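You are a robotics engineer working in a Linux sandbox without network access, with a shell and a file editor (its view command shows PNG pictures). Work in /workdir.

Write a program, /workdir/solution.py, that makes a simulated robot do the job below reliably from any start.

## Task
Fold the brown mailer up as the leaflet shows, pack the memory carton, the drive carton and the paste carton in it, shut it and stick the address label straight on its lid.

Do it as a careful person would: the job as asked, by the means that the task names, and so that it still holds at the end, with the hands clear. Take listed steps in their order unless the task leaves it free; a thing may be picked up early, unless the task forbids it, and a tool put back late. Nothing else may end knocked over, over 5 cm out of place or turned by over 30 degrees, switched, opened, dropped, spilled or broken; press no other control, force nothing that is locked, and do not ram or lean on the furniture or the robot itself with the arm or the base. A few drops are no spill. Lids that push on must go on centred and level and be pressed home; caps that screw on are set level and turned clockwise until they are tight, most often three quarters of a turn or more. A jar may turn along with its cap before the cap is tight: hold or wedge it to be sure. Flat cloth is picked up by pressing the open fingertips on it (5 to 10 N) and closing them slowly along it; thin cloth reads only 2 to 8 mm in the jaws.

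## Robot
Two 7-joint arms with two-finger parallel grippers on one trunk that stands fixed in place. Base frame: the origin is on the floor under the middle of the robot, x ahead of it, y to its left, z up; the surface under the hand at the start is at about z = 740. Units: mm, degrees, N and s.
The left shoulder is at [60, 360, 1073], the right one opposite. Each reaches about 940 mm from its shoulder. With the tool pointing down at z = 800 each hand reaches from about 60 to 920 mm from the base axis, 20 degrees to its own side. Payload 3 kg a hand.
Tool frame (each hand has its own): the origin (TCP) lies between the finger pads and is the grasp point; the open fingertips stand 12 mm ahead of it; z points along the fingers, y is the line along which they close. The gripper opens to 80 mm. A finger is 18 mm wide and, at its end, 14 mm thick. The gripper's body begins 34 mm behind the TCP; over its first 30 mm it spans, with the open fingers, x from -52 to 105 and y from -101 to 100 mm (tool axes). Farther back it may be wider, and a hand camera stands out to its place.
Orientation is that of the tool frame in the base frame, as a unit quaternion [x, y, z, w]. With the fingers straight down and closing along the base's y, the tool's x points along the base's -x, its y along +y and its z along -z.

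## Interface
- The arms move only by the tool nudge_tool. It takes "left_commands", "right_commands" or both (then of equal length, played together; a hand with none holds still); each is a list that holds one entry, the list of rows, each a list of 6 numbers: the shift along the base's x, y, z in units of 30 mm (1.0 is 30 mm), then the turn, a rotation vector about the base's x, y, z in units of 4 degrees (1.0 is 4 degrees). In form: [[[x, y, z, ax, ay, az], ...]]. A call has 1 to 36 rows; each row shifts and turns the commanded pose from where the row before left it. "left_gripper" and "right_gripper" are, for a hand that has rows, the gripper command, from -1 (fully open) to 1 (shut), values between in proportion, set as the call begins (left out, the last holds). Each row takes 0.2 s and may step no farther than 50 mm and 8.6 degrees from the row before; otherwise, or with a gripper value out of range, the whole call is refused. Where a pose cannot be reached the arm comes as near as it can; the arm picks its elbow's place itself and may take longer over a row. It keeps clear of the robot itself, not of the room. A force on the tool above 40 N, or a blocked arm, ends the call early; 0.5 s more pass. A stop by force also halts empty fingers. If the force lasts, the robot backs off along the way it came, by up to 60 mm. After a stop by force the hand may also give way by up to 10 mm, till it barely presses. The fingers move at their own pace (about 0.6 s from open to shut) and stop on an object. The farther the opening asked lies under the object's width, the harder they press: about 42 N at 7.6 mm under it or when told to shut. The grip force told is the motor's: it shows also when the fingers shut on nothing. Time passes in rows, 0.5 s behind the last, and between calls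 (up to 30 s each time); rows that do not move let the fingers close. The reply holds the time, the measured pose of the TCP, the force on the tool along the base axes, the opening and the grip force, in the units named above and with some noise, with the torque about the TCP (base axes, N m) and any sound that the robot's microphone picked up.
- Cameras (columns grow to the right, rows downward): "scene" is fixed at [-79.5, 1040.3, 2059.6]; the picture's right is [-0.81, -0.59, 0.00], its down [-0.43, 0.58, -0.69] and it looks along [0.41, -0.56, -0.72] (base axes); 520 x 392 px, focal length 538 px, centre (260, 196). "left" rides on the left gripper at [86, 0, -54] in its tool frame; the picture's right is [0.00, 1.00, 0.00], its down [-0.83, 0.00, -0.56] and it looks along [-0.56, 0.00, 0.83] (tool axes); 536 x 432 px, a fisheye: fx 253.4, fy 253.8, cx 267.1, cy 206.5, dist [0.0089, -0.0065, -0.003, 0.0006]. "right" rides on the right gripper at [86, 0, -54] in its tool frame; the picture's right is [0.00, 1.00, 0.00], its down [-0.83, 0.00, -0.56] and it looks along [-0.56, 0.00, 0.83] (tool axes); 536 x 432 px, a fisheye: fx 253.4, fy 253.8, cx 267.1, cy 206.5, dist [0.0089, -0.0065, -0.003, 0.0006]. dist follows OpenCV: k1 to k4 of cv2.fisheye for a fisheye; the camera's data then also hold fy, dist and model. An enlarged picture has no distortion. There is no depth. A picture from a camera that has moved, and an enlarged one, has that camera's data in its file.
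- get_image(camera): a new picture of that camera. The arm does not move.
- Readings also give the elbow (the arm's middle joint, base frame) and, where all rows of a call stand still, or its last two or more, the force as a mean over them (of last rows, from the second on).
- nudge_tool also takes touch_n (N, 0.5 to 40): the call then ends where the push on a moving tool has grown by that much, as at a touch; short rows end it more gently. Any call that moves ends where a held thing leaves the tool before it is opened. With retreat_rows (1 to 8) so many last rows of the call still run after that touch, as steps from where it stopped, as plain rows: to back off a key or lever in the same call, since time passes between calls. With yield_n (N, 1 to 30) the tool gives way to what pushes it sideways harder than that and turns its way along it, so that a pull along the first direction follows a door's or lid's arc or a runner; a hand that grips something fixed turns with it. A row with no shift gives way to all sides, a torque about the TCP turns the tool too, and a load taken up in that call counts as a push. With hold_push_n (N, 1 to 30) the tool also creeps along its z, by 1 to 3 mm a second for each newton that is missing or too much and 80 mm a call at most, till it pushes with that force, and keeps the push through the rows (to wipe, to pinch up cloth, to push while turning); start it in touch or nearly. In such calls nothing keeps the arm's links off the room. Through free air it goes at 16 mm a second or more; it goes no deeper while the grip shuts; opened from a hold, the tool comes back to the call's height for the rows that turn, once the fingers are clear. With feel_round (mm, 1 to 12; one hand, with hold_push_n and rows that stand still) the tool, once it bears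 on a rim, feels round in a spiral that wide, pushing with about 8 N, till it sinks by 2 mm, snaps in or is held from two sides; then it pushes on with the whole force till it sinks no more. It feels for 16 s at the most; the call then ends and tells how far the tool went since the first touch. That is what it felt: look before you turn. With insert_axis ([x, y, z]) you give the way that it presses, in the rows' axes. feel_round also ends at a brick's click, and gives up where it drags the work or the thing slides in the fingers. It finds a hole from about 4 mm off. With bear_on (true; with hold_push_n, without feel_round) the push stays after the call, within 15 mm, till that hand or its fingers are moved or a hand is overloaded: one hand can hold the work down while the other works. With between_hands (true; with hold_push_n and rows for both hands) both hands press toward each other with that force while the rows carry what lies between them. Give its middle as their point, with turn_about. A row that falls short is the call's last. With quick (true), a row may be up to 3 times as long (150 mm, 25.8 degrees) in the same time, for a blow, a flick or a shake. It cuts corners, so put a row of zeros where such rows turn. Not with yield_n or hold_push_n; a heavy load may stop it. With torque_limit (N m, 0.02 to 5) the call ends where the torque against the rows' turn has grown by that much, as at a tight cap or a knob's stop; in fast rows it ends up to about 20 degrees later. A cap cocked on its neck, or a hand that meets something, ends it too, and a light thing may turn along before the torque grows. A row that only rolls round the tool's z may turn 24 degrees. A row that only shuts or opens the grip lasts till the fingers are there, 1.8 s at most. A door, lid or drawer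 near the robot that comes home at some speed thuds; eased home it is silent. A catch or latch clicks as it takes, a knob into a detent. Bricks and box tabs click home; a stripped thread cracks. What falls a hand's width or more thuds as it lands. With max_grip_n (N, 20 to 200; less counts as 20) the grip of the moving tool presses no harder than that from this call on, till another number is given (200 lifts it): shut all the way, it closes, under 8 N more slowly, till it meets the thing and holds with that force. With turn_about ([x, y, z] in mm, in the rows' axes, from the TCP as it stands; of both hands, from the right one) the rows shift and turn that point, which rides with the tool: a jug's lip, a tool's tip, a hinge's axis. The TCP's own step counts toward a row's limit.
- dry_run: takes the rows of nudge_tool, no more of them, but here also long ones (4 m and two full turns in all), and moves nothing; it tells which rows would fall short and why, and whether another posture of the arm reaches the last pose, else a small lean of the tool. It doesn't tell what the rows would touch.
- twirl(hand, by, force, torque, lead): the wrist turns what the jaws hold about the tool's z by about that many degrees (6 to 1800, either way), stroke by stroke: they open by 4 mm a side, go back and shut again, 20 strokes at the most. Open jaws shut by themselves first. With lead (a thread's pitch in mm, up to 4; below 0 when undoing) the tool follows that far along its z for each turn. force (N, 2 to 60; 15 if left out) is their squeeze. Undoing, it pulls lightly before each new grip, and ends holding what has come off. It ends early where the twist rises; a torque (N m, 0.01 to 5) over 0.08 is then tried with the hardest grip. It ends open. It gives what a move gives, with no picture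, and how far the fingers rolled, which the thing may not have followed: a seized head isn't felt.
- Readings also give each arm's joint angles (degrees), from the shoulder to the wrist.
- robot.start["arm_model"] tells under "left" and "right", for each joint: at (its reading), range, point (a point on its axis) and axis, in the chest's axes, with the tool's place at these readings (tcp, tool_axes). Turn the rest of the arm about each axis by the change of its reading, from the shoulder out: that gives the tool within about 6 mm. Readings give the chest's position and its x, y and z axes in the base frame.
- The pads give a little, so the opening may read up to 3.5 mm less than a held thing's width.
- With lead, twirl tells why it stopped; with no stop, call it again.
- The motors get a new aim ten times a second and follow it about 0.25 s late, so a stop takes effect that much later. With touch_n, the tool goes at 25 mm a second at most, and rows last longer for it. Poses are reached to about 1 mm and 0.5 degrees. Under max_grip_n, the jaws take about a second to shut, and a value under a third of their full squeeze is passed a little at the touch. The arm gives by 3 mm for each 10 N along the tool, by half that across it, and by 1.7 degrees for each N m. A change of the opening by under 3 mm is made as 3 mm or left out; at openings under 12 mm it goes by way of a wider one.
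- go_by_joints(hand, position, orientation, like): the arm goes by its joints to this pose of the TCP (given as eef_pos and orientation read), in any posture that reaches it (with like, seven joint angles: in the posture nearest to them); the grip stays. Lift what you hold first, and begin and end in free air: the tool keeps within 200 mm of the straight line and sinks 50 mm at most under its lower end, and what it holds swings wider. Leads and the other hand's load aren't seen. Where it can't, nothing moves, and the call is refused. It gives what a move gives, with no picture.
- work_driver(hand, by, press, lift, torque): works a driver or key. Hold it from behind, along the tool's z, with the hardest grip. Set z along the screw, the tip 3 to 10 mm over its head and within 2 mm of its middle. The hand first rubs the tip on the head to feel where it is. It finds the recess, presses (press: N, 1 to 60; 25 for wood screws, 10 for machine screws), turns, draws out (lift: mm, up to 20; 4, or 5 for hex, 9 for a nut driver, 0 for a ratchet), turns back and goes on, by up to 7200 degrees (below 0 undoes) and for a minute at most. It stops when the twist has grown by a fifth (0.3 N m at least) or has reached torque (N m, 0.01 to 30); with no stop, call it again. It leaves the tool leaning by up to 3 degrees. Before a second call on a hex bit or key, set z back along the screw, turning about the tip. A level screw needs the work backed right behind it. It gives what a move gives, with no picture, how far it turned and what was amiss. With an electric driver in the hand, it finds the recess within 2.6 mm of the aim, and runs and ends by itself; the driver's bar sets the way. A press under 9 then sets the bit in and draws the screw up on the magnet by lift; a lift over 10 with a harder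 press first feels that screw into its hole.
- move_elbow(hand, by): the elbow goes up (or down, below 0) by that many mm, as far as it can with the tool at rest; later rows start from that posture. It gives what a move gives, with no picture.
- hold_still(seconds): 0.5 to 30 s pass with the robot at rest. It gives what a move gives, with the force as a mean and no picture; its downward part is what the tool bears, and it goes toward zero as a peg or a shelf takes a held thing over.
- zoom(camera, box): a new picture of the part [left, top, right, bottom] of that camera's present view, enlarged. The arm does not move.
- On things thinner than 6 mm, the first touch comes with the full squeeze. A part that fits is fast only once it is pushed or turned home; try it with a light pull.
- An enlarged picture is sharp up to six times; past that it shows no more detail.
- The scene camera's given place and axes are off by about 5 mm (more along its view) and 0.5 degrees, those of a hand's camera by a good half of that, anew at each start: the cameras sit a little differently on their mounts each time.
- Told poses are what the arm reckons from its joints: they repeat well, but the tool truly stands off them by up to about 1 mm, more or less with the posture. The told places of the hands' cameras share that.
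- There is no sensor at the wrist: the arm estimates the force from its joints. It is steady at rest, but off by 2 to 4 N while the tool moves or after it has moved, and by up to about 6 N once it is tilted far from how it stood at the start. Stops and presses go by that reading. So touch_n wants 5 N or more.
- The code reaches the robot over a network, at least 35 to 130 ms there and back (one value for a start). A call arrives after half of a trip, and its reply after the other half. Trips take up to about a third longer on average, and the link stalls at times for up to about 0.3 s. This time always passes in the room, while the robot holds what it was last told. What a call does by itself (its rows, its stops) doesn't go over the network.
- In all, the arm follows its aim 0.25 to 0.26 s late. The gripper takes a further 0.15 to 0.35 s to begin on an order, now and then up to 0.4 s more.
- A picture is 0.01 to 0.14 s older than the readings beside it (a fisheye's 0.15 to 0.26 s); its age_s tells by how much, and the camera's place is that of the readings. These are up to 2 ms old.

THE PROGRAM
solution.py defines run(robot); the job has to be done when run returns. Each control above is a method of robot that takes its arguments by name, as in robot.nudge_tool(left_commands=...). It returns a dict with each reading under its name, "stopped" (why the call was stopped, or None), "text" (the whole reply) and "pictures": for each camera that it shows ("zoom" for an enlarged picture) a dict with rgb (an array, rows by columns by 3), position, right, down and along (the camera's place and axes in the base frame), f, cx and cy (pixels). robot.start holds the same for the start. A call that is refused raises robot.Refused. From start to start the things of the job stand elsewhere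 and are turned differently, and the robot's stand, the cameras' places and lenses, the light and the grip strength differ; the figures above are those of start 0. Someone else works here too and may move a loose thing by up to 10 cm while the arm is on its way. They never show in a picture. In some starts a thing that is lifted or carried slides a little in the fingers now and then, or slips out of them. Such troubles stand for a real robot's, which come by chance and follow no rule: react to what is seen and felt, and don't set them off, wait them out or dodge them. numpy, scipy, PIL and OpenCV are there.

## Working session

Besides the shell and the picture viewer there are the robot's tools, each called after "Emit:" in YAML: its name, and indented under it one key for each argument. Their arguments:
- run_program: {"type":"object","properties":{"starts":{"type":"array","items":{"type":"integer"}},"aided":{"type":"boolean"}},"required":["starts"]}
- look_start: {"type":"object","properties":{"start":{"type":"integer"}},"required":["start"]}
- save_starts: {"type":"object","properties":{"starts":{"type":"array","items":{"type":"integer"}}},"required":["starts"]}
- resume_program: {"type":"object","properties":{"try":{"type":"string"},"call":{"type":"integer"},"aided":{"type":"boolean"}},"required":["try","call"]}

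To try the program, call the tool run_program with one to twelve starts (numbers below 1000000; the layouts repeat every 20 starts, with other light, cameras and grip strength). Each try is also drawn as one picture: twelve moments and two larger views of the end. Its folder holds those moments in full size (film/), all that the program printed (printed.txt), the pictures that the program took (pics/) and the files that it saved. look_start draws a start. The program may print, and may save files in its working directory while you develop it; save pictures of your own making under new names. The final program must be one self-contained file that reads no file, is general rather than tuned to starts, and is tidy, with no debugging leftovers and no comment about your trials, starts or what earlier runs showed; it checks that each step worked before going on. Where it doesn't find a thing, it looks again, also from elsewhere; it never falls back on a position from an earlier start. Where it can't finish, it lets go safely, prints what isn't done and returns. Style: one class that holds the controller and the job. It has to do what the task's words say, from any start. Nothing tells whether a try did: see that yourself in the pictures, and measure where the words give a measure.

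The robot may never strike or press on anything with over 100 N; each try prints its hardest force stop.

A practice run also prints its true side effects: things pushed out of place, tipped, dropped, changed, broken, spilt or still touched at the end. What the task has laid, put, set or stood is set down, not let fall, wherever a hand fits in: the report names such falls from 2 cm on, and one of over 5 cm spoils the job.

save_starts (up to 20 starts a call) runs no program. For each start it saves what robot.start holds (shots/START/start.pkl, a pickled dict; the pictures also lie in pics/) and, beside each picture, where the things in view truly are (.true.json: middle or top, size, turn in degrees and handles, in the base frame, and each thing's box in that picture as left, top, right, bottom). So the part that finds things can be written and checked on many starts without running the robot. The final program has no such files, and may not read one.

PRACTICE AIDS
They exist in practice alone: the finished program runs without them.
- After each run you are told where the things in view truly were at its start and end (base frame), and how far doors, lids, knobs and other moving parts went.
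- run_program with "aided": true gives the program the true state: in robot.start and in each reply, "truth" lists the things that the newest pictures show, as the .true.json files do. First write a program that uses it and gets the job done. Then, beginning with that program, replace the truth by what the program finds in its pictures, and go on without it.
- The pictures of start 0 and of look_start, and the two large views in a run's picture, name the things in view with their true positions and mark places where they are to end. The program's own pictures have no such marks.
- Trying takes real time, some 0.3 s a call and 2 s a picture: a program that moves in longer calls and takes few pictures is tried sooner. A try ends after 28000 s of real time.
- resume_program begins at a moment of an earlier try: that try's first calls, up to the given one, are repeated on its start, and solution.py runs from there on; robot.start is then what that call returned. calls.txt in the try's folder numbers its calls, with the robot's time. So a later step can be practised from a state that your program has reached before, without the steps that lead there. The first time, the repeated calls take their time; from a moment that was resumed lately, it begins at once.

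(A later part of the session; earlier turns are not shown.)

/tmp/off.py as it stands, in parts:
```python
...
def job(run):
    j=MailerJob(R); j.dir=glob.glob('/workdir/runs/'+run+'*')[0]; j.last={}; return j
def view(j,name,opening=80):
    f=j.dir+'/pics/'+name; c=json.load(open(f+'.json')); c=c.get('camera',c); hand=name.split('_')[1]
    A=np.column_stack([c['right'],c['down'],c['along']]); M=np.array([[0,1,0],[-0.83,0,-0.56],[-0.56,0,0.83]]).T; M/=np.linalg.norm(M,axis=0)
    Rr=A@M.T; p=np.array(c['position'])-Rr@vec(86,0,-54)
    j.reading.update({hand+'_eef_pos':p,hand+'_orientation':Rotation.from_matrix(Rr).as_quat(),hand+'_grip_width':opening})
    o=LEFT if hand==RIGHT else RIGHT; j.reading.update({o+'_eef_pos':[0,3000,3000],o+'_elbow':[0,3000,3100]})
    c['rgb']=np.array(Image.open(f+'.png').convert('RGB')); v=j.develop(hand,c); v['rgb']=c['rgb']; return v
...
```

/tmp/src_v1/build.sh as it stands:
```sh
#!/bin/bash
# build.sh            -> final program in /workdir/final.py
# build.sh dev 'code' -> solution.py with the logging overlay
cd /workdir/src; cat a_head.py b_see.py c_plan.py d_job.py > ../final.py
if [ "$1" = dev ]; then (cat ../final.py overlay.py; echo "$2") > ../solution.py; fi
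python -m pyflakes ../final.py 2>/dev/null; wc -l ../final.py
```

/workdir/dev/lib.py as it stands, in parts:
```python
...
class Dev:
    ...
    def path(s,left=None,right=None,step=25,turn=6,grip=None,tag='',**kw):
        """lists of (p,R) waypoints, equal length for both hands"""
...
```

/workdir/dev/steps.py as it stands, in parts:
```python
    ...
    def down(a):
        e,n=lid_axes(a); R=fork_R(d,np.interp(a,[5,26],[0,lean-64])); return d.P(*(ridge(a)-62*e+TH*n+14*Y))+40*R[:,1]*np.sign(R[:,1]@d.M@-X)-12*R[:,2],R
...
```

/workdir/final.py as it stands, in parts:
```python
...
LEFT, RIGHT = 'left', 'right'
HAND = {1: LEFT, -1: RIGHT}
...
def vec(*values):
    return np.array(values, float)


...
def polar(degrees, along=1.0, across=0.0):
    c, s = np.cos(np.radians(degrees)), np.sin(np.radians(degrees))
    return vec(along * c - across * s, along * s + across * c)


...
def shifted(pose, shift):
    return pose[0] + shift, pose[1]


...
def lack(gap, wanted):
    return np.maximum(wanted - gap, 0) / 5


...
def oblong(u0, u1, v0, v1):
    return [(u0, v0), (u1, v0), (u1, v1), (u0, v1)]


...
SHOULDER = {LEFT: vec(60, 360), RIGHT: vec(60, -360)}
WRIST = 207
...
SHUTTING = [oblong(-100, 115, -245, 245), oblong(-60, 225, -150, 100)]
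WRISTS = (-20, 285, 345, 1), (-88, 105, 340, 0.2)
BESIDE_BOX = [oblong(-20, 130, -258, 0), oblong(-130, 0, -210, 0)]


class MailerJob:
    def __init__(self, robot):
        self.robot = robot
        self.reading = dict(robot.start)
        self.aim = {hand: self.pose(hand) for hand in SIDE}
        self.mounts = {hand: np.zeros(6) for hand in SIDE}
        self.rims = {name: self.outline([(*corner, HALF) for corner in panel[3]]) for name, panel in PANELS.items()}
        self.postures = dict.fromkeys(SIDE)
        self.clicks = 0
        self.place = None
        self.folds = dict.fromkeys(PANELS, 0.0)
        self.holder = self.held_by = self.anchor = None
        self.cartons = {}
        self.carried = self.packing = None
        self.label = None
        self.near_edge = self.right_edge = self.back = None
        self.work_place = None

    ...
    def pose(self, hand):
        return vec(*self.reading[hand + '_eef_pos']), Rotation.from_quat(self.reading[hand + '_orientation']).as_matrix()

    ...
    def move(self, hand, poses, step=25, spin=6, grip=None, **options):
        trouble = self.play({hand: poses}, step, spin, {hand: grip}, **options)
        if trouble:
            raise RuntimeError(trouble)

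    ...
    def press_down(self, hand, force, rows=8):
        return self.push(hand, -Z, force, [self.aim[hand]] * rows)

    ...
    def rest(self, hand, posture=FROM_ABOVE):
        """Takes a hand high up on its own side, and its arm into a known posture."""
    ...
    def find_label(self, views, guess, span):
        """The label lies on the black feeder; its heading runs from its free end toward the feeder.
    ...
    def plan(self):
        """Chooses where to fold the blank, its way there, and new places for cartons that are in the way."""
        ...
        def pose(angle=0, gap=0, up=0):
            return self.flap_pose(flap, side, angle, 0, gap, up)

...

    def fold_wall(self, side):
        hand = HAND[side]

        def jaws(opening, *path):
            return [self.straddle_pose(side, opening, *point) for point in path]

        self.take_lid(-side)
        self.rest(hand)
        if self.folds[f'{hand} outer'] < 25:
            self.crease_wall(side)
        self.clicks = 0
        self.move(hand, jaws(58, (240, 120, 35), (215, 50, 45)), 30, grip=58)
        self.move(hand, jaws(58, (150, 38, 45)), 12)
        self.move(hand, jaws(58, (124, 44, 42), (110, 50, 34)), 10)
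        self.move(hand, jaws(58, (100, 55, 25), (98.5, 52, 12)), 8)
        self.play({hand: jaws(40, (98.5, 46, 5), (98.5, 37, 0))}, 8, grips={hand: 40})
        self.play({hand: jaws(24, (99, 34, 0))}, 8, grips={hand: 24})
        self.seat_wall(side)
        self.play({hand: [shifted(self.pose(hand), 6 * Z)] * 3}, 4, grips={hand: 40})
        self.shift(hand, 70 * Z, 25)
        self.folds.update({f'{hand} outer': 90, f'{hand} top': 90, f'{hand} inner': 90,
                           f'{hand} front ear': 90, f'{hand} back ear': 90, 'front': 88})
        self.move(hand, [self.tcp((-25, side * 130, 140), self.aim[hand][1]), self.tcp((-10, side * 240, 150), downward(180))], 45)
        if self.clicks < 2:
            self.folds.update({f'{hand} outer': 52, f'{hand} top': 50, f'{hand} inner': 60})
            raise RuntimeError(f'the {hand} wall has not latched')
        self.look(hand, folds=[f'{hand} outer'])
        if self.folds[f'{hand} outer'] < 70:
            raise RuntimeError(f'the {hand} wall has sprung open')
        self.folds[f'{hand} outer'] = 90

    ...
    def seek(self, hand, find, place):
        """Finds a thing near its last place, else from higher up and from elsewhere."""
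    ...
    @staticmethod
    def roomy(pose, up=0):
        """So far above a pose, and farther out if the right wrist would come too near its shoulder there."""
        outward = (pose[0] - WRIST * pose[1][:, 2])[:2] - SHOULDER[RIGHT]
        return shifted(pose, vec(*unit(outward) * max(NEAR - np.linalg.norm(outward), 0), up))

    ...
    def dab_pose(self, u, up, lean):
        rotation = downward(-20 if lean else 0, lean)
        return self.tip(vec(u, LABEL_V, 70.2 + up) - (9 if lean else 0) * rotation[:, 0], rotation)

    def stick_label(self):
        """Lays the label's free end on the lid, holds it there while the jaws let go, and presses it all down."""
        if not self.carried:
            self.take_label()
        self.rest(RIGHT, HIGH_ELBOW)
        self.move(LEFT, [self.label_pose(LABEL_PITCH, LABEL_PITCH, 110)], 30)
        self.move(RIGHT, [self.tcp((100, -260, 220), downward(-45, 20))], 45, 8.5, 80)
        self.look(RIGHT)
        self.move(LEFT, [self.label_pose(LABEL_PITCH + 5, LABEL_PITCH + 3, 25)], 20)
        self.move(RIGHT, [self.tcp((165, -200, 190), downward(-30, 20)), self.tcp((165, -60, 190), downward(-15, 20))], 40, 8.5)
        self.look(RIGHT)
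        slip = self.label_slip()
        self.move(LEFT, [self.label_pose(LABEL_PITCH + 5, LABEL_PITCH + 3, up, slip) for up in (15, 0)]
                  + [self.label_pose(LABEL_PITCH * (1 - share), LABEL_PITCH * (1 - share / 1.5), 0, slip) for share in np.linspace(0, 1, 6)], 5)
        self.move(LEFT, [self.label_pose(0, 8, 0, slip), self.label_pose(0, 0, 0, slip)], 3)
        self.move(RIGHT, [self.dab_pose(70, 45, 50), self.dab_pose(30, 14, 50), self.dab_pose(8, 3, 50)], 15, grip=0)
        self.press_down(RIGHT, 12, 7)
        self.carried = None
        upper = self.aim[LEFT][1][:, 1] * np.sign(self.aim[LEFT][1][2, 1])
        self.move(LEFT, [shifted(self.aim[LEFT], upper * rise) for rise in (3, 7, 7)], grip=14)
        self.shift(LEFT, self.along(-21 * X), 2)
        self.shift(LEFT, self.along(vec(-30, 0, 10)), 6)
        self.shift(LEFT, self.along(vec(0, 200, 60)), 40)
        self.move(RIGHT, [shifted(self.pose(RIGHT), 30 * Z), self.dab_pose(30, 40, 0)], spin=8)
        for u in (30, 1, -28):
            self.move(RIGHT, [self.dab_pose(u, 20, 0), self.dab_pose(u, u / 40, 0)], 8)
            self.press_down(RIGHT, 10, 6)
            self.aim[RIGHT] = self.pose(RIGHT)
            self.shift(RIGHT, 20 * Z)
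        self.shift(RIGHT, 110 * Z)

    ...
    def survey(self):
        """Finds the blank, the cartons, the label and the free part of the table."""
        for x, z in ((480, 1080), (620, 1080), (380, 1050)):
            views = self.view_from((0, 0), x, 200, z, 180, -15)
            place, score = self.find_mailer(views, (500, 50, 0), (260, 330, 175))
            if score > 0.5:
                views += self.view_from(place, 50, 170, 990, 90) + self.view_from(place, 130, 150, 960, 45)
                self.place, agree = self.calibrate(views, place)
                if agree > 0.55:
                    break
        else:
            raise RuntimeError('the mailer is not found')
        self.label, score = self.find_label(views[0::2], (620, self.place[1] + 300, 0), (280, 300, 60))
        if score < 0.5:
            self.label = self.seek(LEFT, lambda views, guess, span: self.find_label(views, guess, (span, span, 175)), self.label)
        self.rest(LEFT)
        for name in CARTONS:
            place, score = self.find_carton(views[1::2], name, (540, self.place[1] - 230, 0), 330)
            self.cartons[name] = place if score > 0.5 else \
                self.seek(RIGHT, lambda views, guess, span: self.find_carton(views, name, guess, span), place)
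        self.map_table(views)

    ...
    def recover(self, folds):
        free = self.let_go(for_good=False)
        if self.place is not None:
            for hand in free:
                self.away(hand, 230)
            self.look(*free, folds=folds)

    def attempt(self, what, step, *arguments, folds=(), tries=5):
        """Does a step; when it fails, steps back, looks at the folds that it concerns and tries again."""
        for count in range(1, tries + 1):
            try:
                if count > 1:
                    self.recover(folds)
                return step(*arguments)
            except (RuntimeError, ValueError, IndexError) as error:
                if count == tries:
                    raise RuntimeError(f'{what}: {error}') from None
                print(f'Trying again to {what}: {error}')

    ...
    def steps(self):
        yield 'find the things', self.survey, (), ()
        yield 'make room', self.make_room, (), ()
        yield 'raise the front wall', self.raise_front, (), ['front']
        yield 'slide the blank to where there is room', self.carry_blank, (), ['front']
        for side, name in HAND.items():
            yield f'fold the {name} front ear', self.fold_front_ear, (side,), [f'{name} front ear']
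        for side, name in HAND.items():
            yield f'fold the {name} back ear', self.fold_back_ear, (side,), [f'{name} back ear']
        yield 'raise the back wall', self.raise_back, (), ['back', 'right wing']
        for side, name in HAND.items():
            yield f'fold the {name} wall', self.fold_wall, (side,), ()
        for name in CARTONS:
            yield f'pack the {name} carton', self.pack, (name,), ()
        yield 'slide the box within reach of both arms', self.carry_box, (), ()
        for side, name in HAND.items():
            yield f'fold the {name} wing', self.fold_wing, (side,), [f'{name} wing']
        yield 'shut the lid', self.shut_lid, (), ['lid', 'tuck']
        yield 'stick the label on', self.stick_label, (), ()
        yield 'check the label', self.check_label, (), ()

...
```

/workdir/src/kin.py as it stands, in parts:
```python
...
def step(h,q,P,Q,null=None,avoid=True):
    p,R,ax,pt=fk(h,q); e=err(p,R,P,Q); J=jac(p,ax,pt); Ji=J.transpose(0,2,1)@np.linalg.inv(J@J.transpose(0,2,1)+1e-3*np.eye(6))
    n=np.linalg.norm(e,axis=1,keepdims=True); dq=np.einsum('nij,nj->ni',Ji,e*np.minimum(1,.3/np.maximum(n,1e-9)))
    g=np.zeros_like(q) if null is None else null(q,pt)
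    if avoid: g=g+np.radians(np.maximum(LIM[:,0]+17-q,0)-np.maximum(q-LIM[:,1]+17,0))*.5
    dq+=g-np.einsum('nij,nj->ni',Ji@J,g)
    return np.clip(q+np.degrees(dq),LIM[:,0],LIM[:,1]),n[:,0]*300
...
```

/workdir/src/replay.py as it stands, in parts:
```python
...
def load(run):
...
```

```bash
cd /workdir && python - <<'E'
def sub(path, pairs):
    s=open(path).read()
    for a,b in pairs:
        assert s.count(a)==1, (path, a, s.count(a))
        s=s.replace(a,b)
    open(path,'w').write(s)
sub('src/a_head.py',[
("WRISTS = (-20, 285, 345, 1), (-88, 105, 340, 0.2)\nBESIDE_BOX = [oblong(-20, 130, -258, 0), oblong(-130, 0, -210, 0)]\n",
 "BESIDE_BOX = [oblong(-20, 130, -258, 0), oblong(-130, 0, -210, 0)]\n"
 "# Places (u, v) of a working wrist, how far they should be from its shoulder, and how much that counts.\n"
 "WRISTS = (-20, 285, 345, 1), (-6, 349, 345, 1), (-88, 105, 340, 0.2)\n"),
("        self.clicks = 0\n        self.place = None\n","        self.clicks = self.tried = 0\n        self.place = None\n"),
("        self.label = None\n","        self.label = None\n        self.label_laid = False\n"),
])
sub('src/d_job.py',[
("""        self.move(hand, jaws(58, (240, 120, 35), (215, 50, 45)), 30, grip=58)
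""","""        self.move(hand, [self.roomy(pose, hand=hand) for pose in jaws(58, (240, 120, 35), (215, 50, 45))], 30, grip=58)
"""),
("""    def fold_wall(self, side):
        hand = HAND[side]
""","""    def fold_wall(self, side):
        \"\"\"Both tabs should click. Tabs that are home already don't, so in later tries it is enough that the wall stays up.\"\"\"
        hand = HAND[side]
"""),
("        if self.clicks < 2:\n            self.folds.update({f'{hand} outer': 52","        if self.clicks < 2 and self.tried < 2:\n            self.folds.update({f'{hand} outer': 52"),
("""    def roomy(pose, up=0):
        \"\"\"So far above a pose, and farther out if the right wrist would come too near its shoulder there.\"\"\"
        outward = (pose[0] - WRIST * pose[1][:, 2])[:2] - SHOULDER[RIGHT]
""","""    def roomy(pose, up=0, hand=RIGHT):
        \"\"\"So far above a pose, and farther out if the wrist would come too near its shoulder there.\"\"\"
        outward = (pose[0] - WRIST * pose[1][:, 2])[:2] - SHOULDER[hand]
"""),
("""    def stick_label(self):
        \"\"\"Lays the label's free end on the lid, holds it there while the jaws let go, and presses it all down.\"\"\"
""","""    def lay_label(self):
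        \"\"\"Lays the label's free end on the lid and holds it there while the jaws let go.\"\"\"
        if self.label_laid:
            return
"""),
("""        self.press_down(RIGHT, 12, 7)
        self.carried = None
""","""        self.press_down(RIGHT, 12, 7)
        self.carried, self.label_laid = None, True
"""),
("""        self.move(RIGHT, [shifted(self.pose(RIGHT), 30 * Z), self.dab_pose(30, 40, 0)], spin=8)
        for u in (30, 1, -28):
            self.move(RIGHT, [self.dab_pose(u, 20, 0), self.dab_pose(u, u / 40, 0)], 8)
            self.press_down(RIGHT, 10, 6)
""","""
    def press_label(self):
        self.move(RIGHT, [shifted(self.pose(RIGHT), 30 * Z), self.dab_pose(30, 40, 0)], spin=8, grip=0)
        for u in (30, 1, -28):
            self.move(RIGHT, [self.dab_pose(u, 20, 0), self.dab_pose(u, 2 + u / 40, 0)], 7)
            self.press_down(RIGHT, 10, 8)
"""),
("""        if score < 0.5:
            self.label = self.seek(LEFT""","""        if score < 0.5:
            self.rest(RIGHT)
            self.label = self.seek(LEFT"""),
("""        for count in range(1, tries + 1):
            try:
                if count > 1:
                    self.recover(folds)
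                return step(*arguments)
            except (RuntimeError, ValueError, IndexError) as error:
                if count == tries:
""","""        for count in range(tries):
            self.tried = count
            try:
                if count:
                    self.recover(folds)
                return step(*arguments)
            except (RuntimeError, ValueError, IndexError) as error:
                if count == tries - 1:
"""),
("""        yield 'stick the label on', self.stick_label, (), ()
""","""        yield 'stick the label on', self.lay_label, (), ()
        yield 'press the label down', self.press_label, (), ()
"""),
])
E
src/build.sh; python -c "import ast;ast.parse(open('final.py').read())"; diff v4_final.py final.py | grep -c '^[<>]'
cat > /tmp/pl2.py <<'E'
import sys,glob,pickle,importlib; sys.path.insert(0,'/workdir')
import numpy as np
np.set_printoptions(precision=0, suppress=True, linewidth=200)
import final as N, v4_final as O
class R:
    start={**{h+'_eef_pos':[0,0,3000] for h in N.SIDE},**{h+'_orientation':[0,1,0,0] for h in N.SIDE}}
def one(f):
    out=f[8:-4]
    for M in (O,N):
        j=M.MailerJob(R); j.__dict__.update(pickle.load(open(f,'rb')))
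        if M is N and cost<1e-9: out+=' same'; break
        r,p=j.plan(); out+=f' | {r[-1]} {len(p)}'
        cost=sum(N.lack(np.linalg.norm(r[-1][:2]+N.polar(r[-1][2],-6,s*349)-N.SHOULDER[h]),345) for s,h in N.HAND.items())
    return out
if __name__=='__main__':
    from multiprocessing import Pool
    for l in Pool(2).map(one,sys.argv[1:]): print(l)
E
ls /tmp/sv_* | tr '\n' ' ' | cut -c1-1500; time python /tmp/pl2.py /tmp/sv_103_start498.pkl /tmp/sv_103_start478.pkl /tmp/sv_102_start458.pkl /tmp/sv_097_start318.pkl $(ls /tmp/sv_*408.pkl /tmp/sv_*425.pkl /tmp/sv_*445.pkl /tmp/sv_*403.pkl 2>/dev/null)
```

```text
1695 ../final.py
60
/tmp/sv_097_start304.pkl /tmp/sv_097_start307.pkl /tmp/sv_097_start310.pkl /tmp/sv_097_start311.pkl /tmp/sv_097_start312.pkl /tmp/sv_097_start315.pkl /tmp/sv_097_start318.pkl /tmp/sv_097_start319.pkl /tmp/sv_097_start320.pkl /tmp/sv_097_start325.pkl /tmp/sv_099_start401.pkl /tmp/sv_099_start402.pkl /tmp/sv_099_start403.pkl /tmp/sv_099_start406.pkl /tmp/sv_099_start408.pkl /tmp/sv_099_start409.pkl /tmp/sv_099_start413.pkl /tmp/sv_099_start414.pkl /tmp/sv_099_start416.pkl /tmp/sv_099_start417.pkl /tmp/sv_099_start420.pkl /tmp/sv_099_start425.pkl /tmp/sv_102_start442.pkl /tmp/sv_102_start444.pkl /tmp/sv_102_start445.pkl /tmp/sv_102_start447.pkl /tmp/sv_102_start449.pkl /tmp/sv_102_start450.pkl /tmp/sv_102_start451.pkl /tmp/sv_102_start452.pkl /tmp/sv_102_start455.pkl /tmp/sv_102_start457.pkl /tmp/sv_102_start458.pkl /tmp/sv_102_start459.pkl /tmp/sv_103_start478.pkl /tmp/sv_103_start498.pkl 
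103_start498 | [400. 100.  -5.] 3 | [400. 120.  -5.] 3
103_start478 | [410. 100.  -5.] 3 | [410. 100.  -5.] 3
102_start458 | [400. 100.  -5.] 3 | [420. 160.  -0.] 2
097_start318 | [410.  70.  -5.] 3 | [420.  90.  -5.] 3
099_start403 | [420. -10.   5.] 3 | [410. -30.  -0.] 2
099_start408 | [ 410. -100.    5.] 2 | [420. -90.   5.] 2
099_start425 | [410.   0.  -0.] 3 | [420.   0.  -0.] 3
102_start445 | [410. -20.  -0.] 3 | [410. -20.  -0.] 3
real	0m46.577s
user	1m13.266s
sys	0m17.005s
```

```bash
cd /workdir && cp final.py solution.py && cp final.py v5_final.py && python - <<'E'
exec(open('/tmp/off.py').read())
import time
j=job('103_start498'); t=time.process_time(); v=view(j,'024_left'); print('develop',time.process_time()-t, v['lighter'].dtype, v['lighter'].shape)
j.place=vec(387,241,2)
print(j.find_label([v],(620,500,0),(200,200,175)))
E
diff v4_final.py solution.py
```

```text
develop 0.10885424999999993 float32 (432, 536)
(array([631.57547856, 457.29848696, -19.84133724]), np.float64(0.716595598050932))
143d142
< WRISTS = (-20, 285, 345, 1), (-88, 105, 340, 0.2)
144a144,145
> # Places (u, v) of a working wrist, how far they should be from its shoulder, and how much that counts.
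> WRISTS = (-20, 285, 345, 1), (-6, 349, 345, 1), (-88, 105, 340, 0.2)
155c156
<         self.clicks = 0
---
>         self.clicks = self.tried = 0
161a163
>         self.label_laid = False
371a374,376
>         grey = np.exp(logs.mean(2))
>         around, weight = (cv2.GaussianBlur(image * view['seen'], (0, 0), 32) for image in (grey, 1))
>         view['lighter'] = ramp(grey * weight / (around + 1e-3), 0.45, 1.55)
603c608,611
<         """The label lies on the black feeder; its heading runs from its free end toward the feeder."""
---
>         """The label lies on the black feeder; its heading runs from its free end toward the feeder.
> 
>         In the shade it is only lighter than what lies around it.
>         """
606,607c614,619
<         return self.locate(views, 'light', lambda values, view: [self.placed(face, values)],
<                            self.spread([face], 11), dark, guess, span, (14, 14, 14), 6)
---
>         for colour in ('light', 'lighter'):
>             place, score = self.locate(views, colour, lambda values, view: [self.placed(face, values)],
>                                        self.spread([face], 11), dark, guess, span, (14, 14, 14), 6)
>             if score > 0.5:
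>                 break
>         return place, score
1171a1184
>         """Both tabs should click. Tabs that are home already don't, so in later tries it is enough that the wall stays up."""
1182c1195
<         self.move(hand, jaws(58, (240, 120, 35), (215, 50, 45)), 30, grip=58)
---
>         self.move(hand, [self.roomy(pose, hand=hand) for pose in jaws(58, (240, 120, 35), (215, 50, 45))], 30, grip=58)
1194c1207
<         if self.clicks < 2:
---
>         if self.clicks < 2 and self.tried < 2:
1225,1227c1238,1240
<     def roomy(pose, up=0):
<         """So far above a pose, and farther out if the right wrist would come too near its shoulder there."""
<         outward = (pose[0] - WRIST * pose[1][:, 2])[:2] - SHOULDER[RIGHT]
---
>     def roomy(pose, up=0, hand=RIGHT):
>         """So far above a pose, and farther out if the wrist would come too near its shoulder there."""
>         outward = (pose[0] - WRIST * pose[1][:, 2])[:2] - SHOULDER[hand]
1521,1522c1534,1537
<     def stick_label(self):
<         """Lays the label's free end on the lid, holds it there while the jaws let go, and presses it all down."""
---
>     def lay_label(self):
>         """Lays the label's free end on the lid and holds it there while the jaws let go."""
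>         if self.label_laid:
>             return
1538c1553
<         self.carried = None
---
>         self.carried, self.label_laid = None, True
1544c1559,1561
<         self.move(RIGHT, [shifted(self.pose(RIGHT), 30 * Z), self.dab_pose(30, 40, 0)], spin=8)
---
> 
>     def press_label(self):
>         self.move(RIGHT, [shifted(self.pose(RIGHT), 30 * Z), self.dab_pose(30, 40, 0)], spin=8, grip=0)
1546,1547c1563,1564
<             self.move(RIGHT, [self.dab_pose(u, 20, 0), self.dab_pose(u, u / 40, 0)], 8)
<             self.press_down(RIGHT, 10, 6)
---
>             self.move(RIGHT, [self.dab_pose(u, 20, 0), self.dab_pose(u, 2 + u / 40, 0)], 7)
>             self.press_down(RIGHT, 10, 8)
1582a1600
>             self.rest(RIGHT)
1620c1638,1639
<         for count in range(1, tries + 1):
---
>         for count in range(tries):
>             self.tried = count
1622c1641
<                 if count > 1:
---
>                 if count:
1626c1645
<                 if count == tries:
---
>                 if count == tries - 1:
1656c1675,1676
<         yield 'stick the label on', self.stick_label, (), ()
---
>         yield 'stick the label on', self.lay_label, (), ()
>         yield 'press the label down', self.press_label, (), ()
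```

Emit:
run_program:
  starts: [518,538,502,503,504,507,508,510,511,512,515,517]
  aided: false

```text
start 518: the program ran to its end; ended at 1010 s after 623 calls; force stops 0; side effects: none; picture: runs/104_start518/film.png
truly, at the start (base frame, mm): brown mailer middle [388.0, 242.0, 741.0], turned -88.0 degrees; memory carton middle [350.0, -108.0, 748.0], turned 171.0 degrees; brown mailer inside top [392.0, 242.0, 743.0], turned -88.0 degrees; drive carton middle [519.0, -49.0, 748.0], turned -63.0 degrees; paste carton middle [612.0, -5.0, 748.0], turned -55.0 degrees; address label middle [629.0, 455.0, 815.0], turned -110.0 degrees; brown mailer left back ear middle [473.0, 365.0, 741.0], turned to 0.0 degrees (shut 90.0, open 0.0); brown mailer left lid wing middle [563.0, 360.0, 741.0], turned to 0.0 degrees (shut 90.0, open 0.0); brown mailer left outer wall middle [383.0, 374.0, 741.0], turned to -0.0 degrees (shut 90.0, open 0.0); brown mailer back wall middle [478.0, 245.0, 741.0], turned to -0.0 degrees (shut 90.0, open 0.0); brown mailer left wall top middle [382.0, 411.0, 741.0], turned to 0.0 degrees (shut 90.0, open 0.0); brown mailer lid middle [567.0, 248.0, 741.0], turned to -0.0 degrees (shut 90.0, open 0.0); label feeder middle [668.0, 441.0, 777.0], turned -110.0 degrees; brown mailer left inner wall middle [381.0, 448.0, 741.0], turned to 0.0 degrees (shut 90.0, open 0.0); brown mailer tuck flap middle [652.0, 250.0, 741.0], turned to -0.0 degrees (shut 90.0, open 0.0); brown mailer left front ear middle [295.0, 359.0, 741.0], turned to -0.0 degrees (shut 90.0, open 0.0)
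truly, at the end (base frame, mm): address label middle [467.0, -7.0, 809.0], turned -87.0 degrees; brown mailer left wall top middle [465.0, 107.0, 809.0], turned to 93.4 degrees (shut 90.0, open 0.0); brown mailer right wall top middle [471.0, -84.0, 810.0], turned to 88.2 degrees (shut 90.0, open 0.0); brown mailer left outer wall middle [465.0, 110.0, 776.0], turned to 89.6 degrees (shut 90.0, open 0.0); brown mailer left lid wing middle [467.0, 99.0, 782.0], turned to 89.1 degrees (shut 90.0, open 0.0); brown mailer left inner wall middle [466.0, 103.0, 776.0], turned to 86.0 degrees (shut 90.0, open 0.0); brown mailer right outer wall middle [471.0, -87.0, 776.0], turned to 89.6 degrees (shut 90.0, open 0.0); brown mailer right lid wing middle [473.0, -76.0, 782.0], turned to 89.1 degrees (shut 90.0, open 0.0); brown mailer right inner wall middle [471.0, -80.0, 776.0], turned to 91.2 degrees (shut 90.0, open 0.0); brown mailer lid middle [469.0, 12.0, 807.0], turned to 91.5 degrees (shut 90.0, open 0.0); brown mailer front wall middle [411.0, 10.0, 775.0], turned to 89.4 degrees (shut 90.0, open 0.0); brown mailer tuck flap middle [415.0, 10.0, 774.0], turned to 88.1 degrees (shut 90.0, open 0.0); label feeder middle [668.0, 441.0, 777.0], turned -110.0 degrees; blue memory module middle [572.0, 605.0, 753.0], turned -90.0 degrees; leaflet middle [829.0, 82.0, 873.0], turned -103.0 degrees; red wireless card middle [629.0, 612.0, 753.0], turned -90.0 degrees
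truly, parts that move: brown mailer left back ear turns from 90 (shut) to 0 (open) degrees: 0 at the start, -0.1 to 149.9 on the way, 89.5 at the end; brown mailer left lid wing turns from 90 (shut) to 0 (open) degrees: 0 at the start, -0.5 to 158.5 on the way, 89.1 at the end; brown mailer left outer wall turns from 90 (shut) to 0 (open) degrees: -0 at the start, -2.1 to 90.7 on the way, 89.6 at the end; brown mailer back wall turns from 90 (shut) to 0 (open) degrees: -0 at the start, -0 to 91.1 on the way, 90.9 at the end; brown mailer left wall top turns from 90 (shut) to 0 (open) degrees: 0 at the start, -0.6 to 94.9 on the way, 93.4 at the end; brown mailer lid turns from 90 (shut) to 0 (open) degrees: -0 at the start, -2 to 91.5 on the way, 91.5 at the end; brown mailer left inner wall turns from 90 (shut) to 0 (open) degrees: 0 at the start, 0 to 135.6 on the way, 86 at the end; brown mailer tuck flap turns from 90 (shut) to 0 (open) degrees: -0 at the start, -0.6 to 126.5 on the way, 88.1 at the end
Trying again to move the drive carton aside: the drive carton is not in the jaws
The mailer is folded, packed, shut and labelled.

start 538: the program ran to its end; ended at 1129 s after 672 calls; force stops 1, the hardest at 40 N; side effects: none; picture: runs/104_start538/film.png
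truly, at the start (base frame, mm): brown mailer middle [388.0, 241.0, 741.0], turned -88.0 degrees; memory carton middle [350.0, -108.0, 748.0], turned 171.0 degrees; brown mailer inside top [392.0, 242.0, 743.0], turned -88.0 degrees; drive carton middle [519.0, -49.0, 748.0], turned -63.0 degrees; paste carton middle [612.0, -5.0, 748.0], turned -55.0 degrees; address label middle [630.0, 455.0, 815.0], turned -110.0 degrees; brown mailer left outer wall middle [383.0, 374.0, 741.0], turned to -0.0 degrees (shut 90.0, open 0.0); brown mailer left back ear middle [473.0, 364.0, 741.0], turned to 0.0 degrees (shut 90.0, open 0.0); brown mailer left wall top middle [382.0, 411.0, 741.0], turned to 0.0 degrees (shut 90.0, open 0.0); brown mailer left inner wall middle [381.0, 448.0, 741.0], turned to 0.0 degrees (shut 90.0, open 0.0); brown mailer right inner wall middle [395.0, 35.0, 741.0], turned to 0.0 degrees (shut 90.0, open 0.0); brown mailer back wall middle [478.0, 244.0, 741.0], turned to -0.0 degrees (shut 90.0, open 0.0); brown mailer left front ear middle [295.0, 358.0, 741.0], turned to -0.0 degrees (shut 90.0, open 0.0); brown mailer left lid wing middle [563.0, 360.0, 741.0], turned to 0.0 degrees (shut 90.0, open 0.0); brown mailer right wall top middle [393.0, 72.0, 741.0], turned to 0.0 degrees (shut 90.0, open 0.0); brown mailer front wall middle [298.0, 238.0, 741.0], turned to 0.0 degrees (shut 90.0, open 0.0)
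truly, at the end (base frame, mm): address label middle [470.0, -7.0, 809.0], turned -89.0 degrees; brown mailer left wall top middle [468.0, 105.0, 809.0], turned to 92.1 degrees (shut 90.0, open 0.0); brown mailer right wall top middle [472.0, -86.0, 810.0], turned to 89.0 degrees (shut 90.0, open 0.0); brown mailer left outer wall middle [468.0, 108.0, 776.0], turned to 89.6 degrees (shut 90.0, open 0.0); brown mailer right outer wall middle [472.0, -89.0, 776.0], turned to 89.6 degrees (shut 90.0, open 0.0); brown mailer left inner wall middle [468.0, 101.0, 776.0], turned to 87.3 degrees (shut 90.0, open 0.0); brown mailer right inner wall middle [472.0, -82.0, 776.0], turned to 90.4 degrees (shut 90.0, open 0.0); brown mailer lid middle [471.0, 9.0, 807.0], turned to 91.5 degrees (shut 90.0, open 0.0); brown mailer front wall middle [413.0, 8.0, 775.0], turned to 89.4 degrees (shut 90.0, open 0.0); label feeder middle [668.0, 441.0, 777.0], turned -110.0 degrees; blue memory module middle [572.0, 605.0, 753.0], turned -90.0 degrees; leaflet middle [829.0, 82.0, 873.0], turned -103.0 degrees
truly, parts that move: brown mailer left outer wall turns from 90 (shut) to 0 (open) degrees: -0 at the start, -1.9 to 90.6 on the way, 89.6 at the end; brown mailer left back ear turns from 90 (shut) to 0 (open) degrees: 0 at the start, -0.1 to 149.1 on the way, 89.5 at the end; brown mailer left wall top turns from 90 (shut) to 0 (open) degrees: 0 at the start, -0.5 to 98 on the way, 92.1 at the end; brown mailer left inner wall turns from 90 (shut) to 0 (open) degrees: 0 at the start, 0 to 111.5 on the way, 87.3 at the end; brown mailer right inner wall turns from 90 (shut) to 0 (open) degrees: 0 at the start, -0.5 to 107 on the way, 90.4 at the end; brown mailer back wall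 turns from 90 (shut) to 0 (open) degrees: -0 at the start, -0.1 to 91.1 on the way, 90.9 at the end; brown mailer left front ear turns from 90 (shut) to 0 (open) degrees: -0 at the start, -18.5 to 153.2 on the way, 89.5 at the end; brown mailer left lid wing turns from 90 (shut) to 0 (open) degrees: 0 at the start, 0 to 158.9 on the way, 89.1 at the end
Trying again to fold the right front ear: stopped in row 2 (left hand): the arm was blocked (arm near the robot's body); the commanded pose is now the measured one
Trying again to fold the left wall: the left wall has not latched
The mailer is folded, packed, shut and labelled.

start 502: the program ran to its end; ended at 938 s after 577 calls; force stops 0; side effects: none; picture: runs/104_start502/film.png
truly, at the start (base frame, mm): brown mailer middle [508.0, 29.0, 741.0], turned -102.0 degrees; memory carton middle [393.0, -290.0, 748.0], turned 100.0 degrees; brown mailer inside top [512.0, 28.0, 743.0], turned -102.0 degrees; drive carton middle [587.0, -253.0, 748.0], turned -115.0 degrees; paste carton middle [729.0, -265.0, 748.0], turned 0.0 degrees; address label middle [668.0, 284.0, 815.0], turned -120.0 degrees; label feeder middle [703.0, 263.0, 777.0], turned -120.0 degrees; brown mailer right inner wall middle [467.0, -173.0, 741.0], turned to 0.0 degrees (shut 90.0, open 0.0); brown mailer right wall top middle [474.0, -137.0, 741.0], turned to 0.0 degrees (shut 90.0, open 0.0); brown mailer left inner wall middle [550.0, 232.0, 741.0], turned to 0.0 degrees (shut 90.0, open 0.0); brown mailer right outer wall middle [482.0, -101.0, 741.0], turned to -0.0 degrees (shut 90.0, open 0.0); brown mailer left wall top middle [543.0, 196.0, 741.0], turned to 0.0 degrees (shut 90.0, open 0.0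); brown mailer left back ear middle [620.0, 129.0, 741.0], turned to 0.0 degrees (shut 90.0, open 0.0); brown mailer right back ear middle [571.0, -106.0, 741.0], turned to 0.0 degrees (shut 90.0, open 0.0); brown mailer left outer wall middle [535.0, 159.0, 741.0], turned to -0.0 degrees (shut 90.0, open 0.0); brown mailer right front ear middle [397.0, -70.0, 741.0], turned to -0.0 degrees (shut 90.0, open 0.0)
truly, at the end (base frame, mm): address label middle [492.0, -8.0, 809.0], turned -86.0 degrees; brown mailer left wall top middle [485.0, 107.0, 809.0], turned to 92.5 degrees (shut 90.0, open 0.0); brown mailer right wall top middle [499.0, -83.0, 810.0], turned to 88.2 degrees (shut 90.0, open 0.0); brown mailer left outer wall middle [485.0, 110.0, 776.0], turned to 89.6 degrees (shut 90.0, open 0.0); brown mailer right outer wall middle [499.0, -86.0, 776.0], turned to 89.6 degrees (shut 90.0, open 0.0); brown mailer left inner wall middle [486.0, 103.0, 776.0], turned to 86.9 degrees (shut 90.0, open 0.0); brown mailer right lid wing middle [500.0, -75.0, 782.0], turned to 89.1 degrees (shut 90.0, open 0.0); brown mailer right inner wall middle [498.0, -79.0, 776.0], turned to 91.2 degrees (shut 90.0, open 0.0); brown mailer lid middle [493.0, 12.0, 807.0], turned to 91.5 degrees (shut 90.0, open 0.0); label feeder middle [703.0, 263.0, 777.0], turned -120.0 degrees; brown mailer front wall middle [435.0, 8.0, 775.0], turned to 89.4 degrees (shut 90.0, open 0.0); brown mailer tuck flap middle [438.0, 8.0, 774.0], turned to 88.1 degrees (shut 90.0, open 0.0); brown mailer back wall middle [548.0, 16.0, 776.0], turned to 90.9 degrees (shut 90.0, open 0.0); blue memory module middle [622.0, 455.0, 753.0], turned -90.0 degrees; red wireless card middle [679.0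, 462.0, 753.0], turned -90.0 degrees; blue memory module middle [622.0, 549.0, 753.0], turned -90.0 degrees
truly, parts that move: brown mailer right inner wall turns from 90 (shut) to 0 (open) degrees: 0 at the start, -0.1 to 108 on the way, 91.2 at the end; brown mailer right wall top turns from 90 (shut) to 0 (open) degrees: 0 at the start, 0 to 99.6 on the way, 88.2 at the end; brown mailer left inner wall turns from 90 (shut) to 0 (open) degrees: 0 at the start, 0 to 136.2 on the way, 86.9 at the end; brown mailer right outer wall turns from 90 (shut) to 0 (open) degrees: -0 at the start, -0 to 90.4 on the way, 89.6 at the end; brown mailer left wall top turns from 90 (shut) to 0 (open) degrees: 0 at the start, -0.6 to 94.1 on the way, 92.5 at the end; brown mailer left back ear turns from 90 (shut) to 0 (open) degrees: 0 at the start, 0 to 150.1 on the way, 89.5 at the end; brown mailer right back ear turns from 90 (shut) to 0 (open) degrees: 0 at the start, -0.1 to 148 on the way, 89.5 at the end; brown mailer left outer wall turns from 90 (shut) to 0 (open) degrees: -0 at the start, -0 to 90.4 on the way, 89.6 at the end
Trying again to pack the drive carton: stopped in row 4 (right hand): the held thing left the tool; the commanded pose is now the measured one
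The mailer is folded, packed, shut and labelled.

start 503: the program ran to its end; ended at 1046 s after 655 calls; force stops 0; side effects: none; picture: runs/104_start503/film.png
truly, at the start (base frame, mm): brown mailer middle [383.0, 79.0, 741.0], turned -120.0 degrees; memory carton middle [406.0, -164.0, 748.0], turned 23.0 degrees; brown mailer inside top [386.0, 77.0, 743.0], turned -120.0 degrees; drive carton middle [552.0, -176.0, 748.0], turned 10.0 degrees; paste carton middle [673.0, -207.0, 748.0], turned 113.0 degrees; address label middle [485.0, 378.0, 815.0], turned -118.0 degrees; label feeder middle [521.0, 359.0, 777.0], turned -118.0 degrees; brown mailer tuck flap middle [613.0, -52.0, 741.0], turned to -0.0 degrees (shut 90.0, open 0.0); brown mailer right lid wing middle [483.0, -107.0, 741.0], turned to 0.0 degrees (shut 90.0, open 0.0); brown mailer left inner wall middle [485.0, 259.0, 741.0], turned to 0.0 degrees (shut 90.0, open 0.0); brown mailer left back ear middle [520.0, 139.0, 741.0], turned to 0.0 degrees (shut 90.0, open 0.0); brown mailer left wall top middle [467.0, 227.0, 741.0], turned to 0.0 degrees (shut 90.0, open 0.0); brown mailer left lid wing middle [594.0, 88.0, 741.0], turned to 0.0 degrees (shut 90.0, open 0.0); brown mailer left outer wall middle [448.0, 194.0, 741.0], turned to -0.0 degrees (shut 90.0, open 0.0); leaflet middle [843.0, 38.0, 873.0], turned -95.0 degrees; brown mailer lid middle [539.0, -10.0, 741.0], turned to -0.0 degrees (shut 90.0, open 0.0)
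truly, at the end (base frame, mm): address label middle [483.0, -5.0, 809.0], turned -82.0 degrees; brown mailer left wall top middle [470.0, 109.0, 810.0], turned to 88.8 degrees (shut 90.0, open 0.0); brown mailer right wall top middle [493.0, -80.0, 810.0], turned to 86.1 degrees (shut 90.0, open 0.0); label feeder middle [521.0, 359.0, 777.0], turned -118.0 degrees; brown mailer left outer wall middle [469.0, 113.0, 776.0], turned to 89.6 degrees (shut 90.0, open 0.0); brown mailer right outer wall middle [493.0, -83.0, 776.0], turned to 89.6 degrees (shut 90.0, open 0.0); brown mailer left inner wall middle [470.0, 105.0, 776.0], turned to 90.5 degrees (shut 90.0, open 0.0); brown mailer right inner wall middle [492.0, -76.0, 777.0], turned to 93.3 degrees (shut 90.0, open 0.0); brown mailer lid middle [482.0, 15.0, 807.0], turned to 91.5 degrees (shut 90.0, open 0.0); brown mailer front wall middle [425.0, 8.0, 775.0], turned to 89.4 degrees (shut 90.0, open 0.0); purple usb board middle [686.0, 494.0, 755.0], turned -90.0 degrees; card rest middle [632.0, 552.0, 745.0], turned -90.0 degrees
truly, parts that move: brown mailer tuck flap turns from 90 (shut) to 0 (open) degrees: -0 at the start, -1.1 to 126.4 on the way, 88.1 at the end; brown mailer right lid wing turns from 90 (shut) to 0 (open) degrees: 0 at the start, -26.6 to 158.9 on the way, 89.1 at the end; brown mailer left inner wall turns from 90 (shut) to 0 (open) degrees: 0 at the start, 0 to 130.9 on the way, 90.5 at the end; brown mailer left back ear turns from 90 (shut) to 0 (open) degrees: 0 at the start, 0 to 149.4 on the way, 89.5 at the end; brown mailer left wall top turns from 90 (shut) to 0 (open) degrees: 0 at the start, -0.4 to 90.4 on the way, 88.8 at the end; brown mailer left lid wing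 turns from 90 (shut) to 0 (open) degrees: 0 at the start, -1.4 to 158.9 on the way, 89.1 at the end; brown mailer left outer wall turns from 90 (shut) to 0 (open) degrees: -0 at the start, -2.3 to 90.4 on the way, 89.6 at the end; brown mailer lid turns from 90 (shut) to 0 (open) degrees: -0 at the start, -1.6 to 91.5 on the way, 91.5 at the end
Trying again to move the drive carton aside: stopped in row 5 (right hand): the held thing left the tool; the commanded pose is now the measured one
The mailer is folded, packed, shut and labelled.

start 504: the program ran to its end; ended at 902 s after 566 calls; force stops 1, the hardest at 40 N; side effects: none; picture: runs/104_start504/film.png
truly, at the start (base frame, mm): brown mailer middle [518.0, 129.0, 741.0], turned -94.0 degrees; memory carton middle [495.0, -195.0, 748.0], turned 144.0 degrees; brown mailer inside top [522.0, 129.0, 743.0], turned -94.0 degrees; drive carton middle [592.0, -245.0, 748.0], turned -99.0 degrees; paste carton middle [736.0, -165.0, 748.0], turned -42.0 degrees; address label middle [687.0, 332.0, 815.0], turned -97.0 degrees; brown mailer left wall top middle [530.0, 299.0, 741.0], turned to 0.0 degrees (shut 90.0, open 0.0); brown mailer left inner wall middle [533.0, 335.0, 741.0], turned to 0.0 degrees (shut 90.0, open 0.0); brown mailer left outer wall middle [528.0, 261.0, 741.0], turned to -0.0 degrees (shut 90.0, open 0.0); brown mailer right inner wall middle [503.0, -77.0, 741.0], turned to 0.0 degrees (shut 90.0, open 0.0); brown mailer left back ear middle [616.0, 242.0, 741.0], turned to 0.0 degrees (shut 90.0, open 0.0); label feeder middle [727.0, 327.0, 777.0], turned -97.0 degrees; brown mailer left front ear middle [438.0, 256.0, 741.0], turned to -0.0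 degrees (shut 90.0, open 0.0); brown mailer right wall top middle [505.0, -40.0, 741.0], turned to 0.0 degrees (shut 90.0, open 0.0); brown mailer right back ear middle [598.0, 3.0, 741.0], turned to 0.0 degrees (shut 90.0, open 0.0); brown mailer right lid wing middle [688.0, 4.0, 741.0], turned to 0.0 degrees (shut 90.0, open 0.0)
truly, at the end (base frame, mm): address label middle [495.0, -5.0, 809.0], turned -84.0 degrees; brown mailer left wall top middle [483.0, 108.0, 809.0], turned to 93.4 degrees (shut 90.0, open 0.0); brown mailer right wall top middle [504.0, -81.0, 810.0], turned to 86.0 degrees (shut 90.0, open 0.0); brown mailer left outer wall middle [483.0, 111.0, 776.0], turned to 89.6 degrees (shut 90.0, open 0.0); brown mailer left inner wall middle [484.0, 104.0, 776.0], turned to 86.0 degrees (shut 90.0, open 0.0); brown mailer right outer wall middle [504.0, -84.0, 776.0], turned to 89.6 degrees (shut 90.0, open 0.0); brown mailer right inner wall middle [503.0, -77.0, 777.0], turned to 93.3 degrees (shut 90.0, open 0.0); brown mailer lid middle [494.0, 14.0, 807.0], turned to 91.4 degrees (shut 90.0, open 0.0); brown mailer front wall middle [437.0, 7.0, 775.0], turned to 89.4 degrees (shut 90.0, open 0.0); label feeder middle [727.0, 327.0, 777.0], turned -97.0 degrees; blue memory module middle [672.0, 505.0, 753.0], turned -90.0 degrees; red wireless card middle [729.0, 512.0, 753.0], turned -90.0 degrees
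truly, parts that move: brown mailer left wall top turns from 90 (shut) to 0 (open) degrees: 0 at the start, -0.6 to 94.9 on the way, 93.4 at the end; brown mailer left inner wall turns from 90 (shut) to 0 (open) degrees: 0 at the start, 0 to 131.2 on the way, 86 at the end; brown mailer left outer wall turns from 90 (shut) to 0 (open) degrees: -0 at the start, -2.4 to 90.5 on the way, 89.6 at the end; brown mailer right inner wall turns from 90 (shut) to 0 (open) degrees: 0 at the start, 0 to 137 on the way, 93.3 at the end; brown mailer left back ear turns from 90 (shut) to 0 (open) degrees: 0 at the start, 0 to 149.3 on the way, 89.5 at the end; brown mailer left front ear turns from 90 (shut) to 0 (open) degrees: -0 at the start, -39.7 to 156.2 on the way, 89.5 at the end; brown mailer right wall top turns from 90 (shut) to 0 (open) degrees: 0 at the start, -0.1 to 89.4 on the way, 86 at the end; brown mailer right back ear turns from 90 (shut) to 0 (open) degrees: 0 at the start, -0.1 to 149.8 on the way, 89.5 at the end
The mailer is folded, packed, shut and labelled.

start 507: the program ran to its end; ended at 946 s after 569 calls; force stops 0; side effects: none; picture: runs/104_start507/film.png
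truly, at the start (base frame, mm): brown mailer middle [535.0, 128.0, 741.0], turned -87.0 degrees; memory carton middle [494.0, -183.0, 748.0], turned -119.0 degrees; brown mailer inside top [539.0, 128.0, 743.0], turned -87.0 degrees; drive carton middle [813.0, -50.0, 748.0], turned -76.0 degrees; paste carton middle [672.0, -112.0, 748.0], turned -36.0 degrees; address label middle [766.0, 372.0, 815.0], turned -107.0 degrees; brown mailer right inner wall middle [545.0, -79.0, 741.0], turned to 0.0 degrees (shut 90.0, open 0.0); brown mailer right wall top middle [543.0, -42.0, 741.0], turned to 0.0 degrees (shut 90.0, open 0.0); brown mailer left inner wall middle [524.0, 334.0, 741.0], turned to 0.0 degrees (shut 90.0, open 0.0); brown mailer right outer wall middle [541.0, -5.0, 741.0], turned to -0.0 degrees (shut 90.0, open 0.0); brown mailer left wall top middle [526.0, 297.0, 741.0], turned to 0.0 degrees (shut 90.0, open 0.0); brown mailer right front ear middle [451.0, 3.0, 741.0], turned to -0.0 degrees (shut 90.0, open 0.0); brown mailer left outer wall middle [528.0, 260.0, 741.0], turned to -0.0 degrees (shut 90.0, open 0.0); brown mailer left back ear middle [618.0, 252.0, 741.0], turned to 0.0 degrees (shut 90.0, open 0.0); brown mailer right back ear middle [630.0, 12.0, 741.0], turned to 0.0 degrees (shut 90.0, open 0.0); brown mailer left front ear middle [440.0, 243.0, 741.0], turned to -0.0 degrees (shut 90.0, open 0.0)
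truly, at the end (base frame, mm): address label middle [496.0, -9.0, 809.0], turned -85.0 degrees; brown mailer left wall top middle [485.0, 106.0, 809.0], turned to 93.4 degrees (shut 90.0, open 0.0); brown mailer right wall top middle [504.0, -84.0, 810.0], turned to 84.5 degrees (shut 90.0, open 0.0); brown mailer left outer wall middle [485.0, 109.0, 776.0], turned to 89.6 degrees (shut 90.0, open 0.0); brown mailer right outer wall middle [505.0, -87.0, 776.0], turned to 89.6 degrees (shut 90.0, open 0.0); brown mailer left inner wall middle [486.0, 102.0, 776.0], turned to 86.0 degrees (shut 90.0, open 0.0); brown mailer right inner wall middle [504.0, -80.0, 777.0], turned to 94.9 degrees (shut 90.0, open 0.0); brown mailer lid middle [495.0, 11.0, 807.0], turned to 91.5 degrees (shut 90.0, open 0.0); brown mailer front wall middle [438.0, 5.0, 775.0], turned to 89.4 degrees (shut 90.0, open 0.0); label feeder middle [804.0, 360.0, 777.0], turned -107.0 degrees
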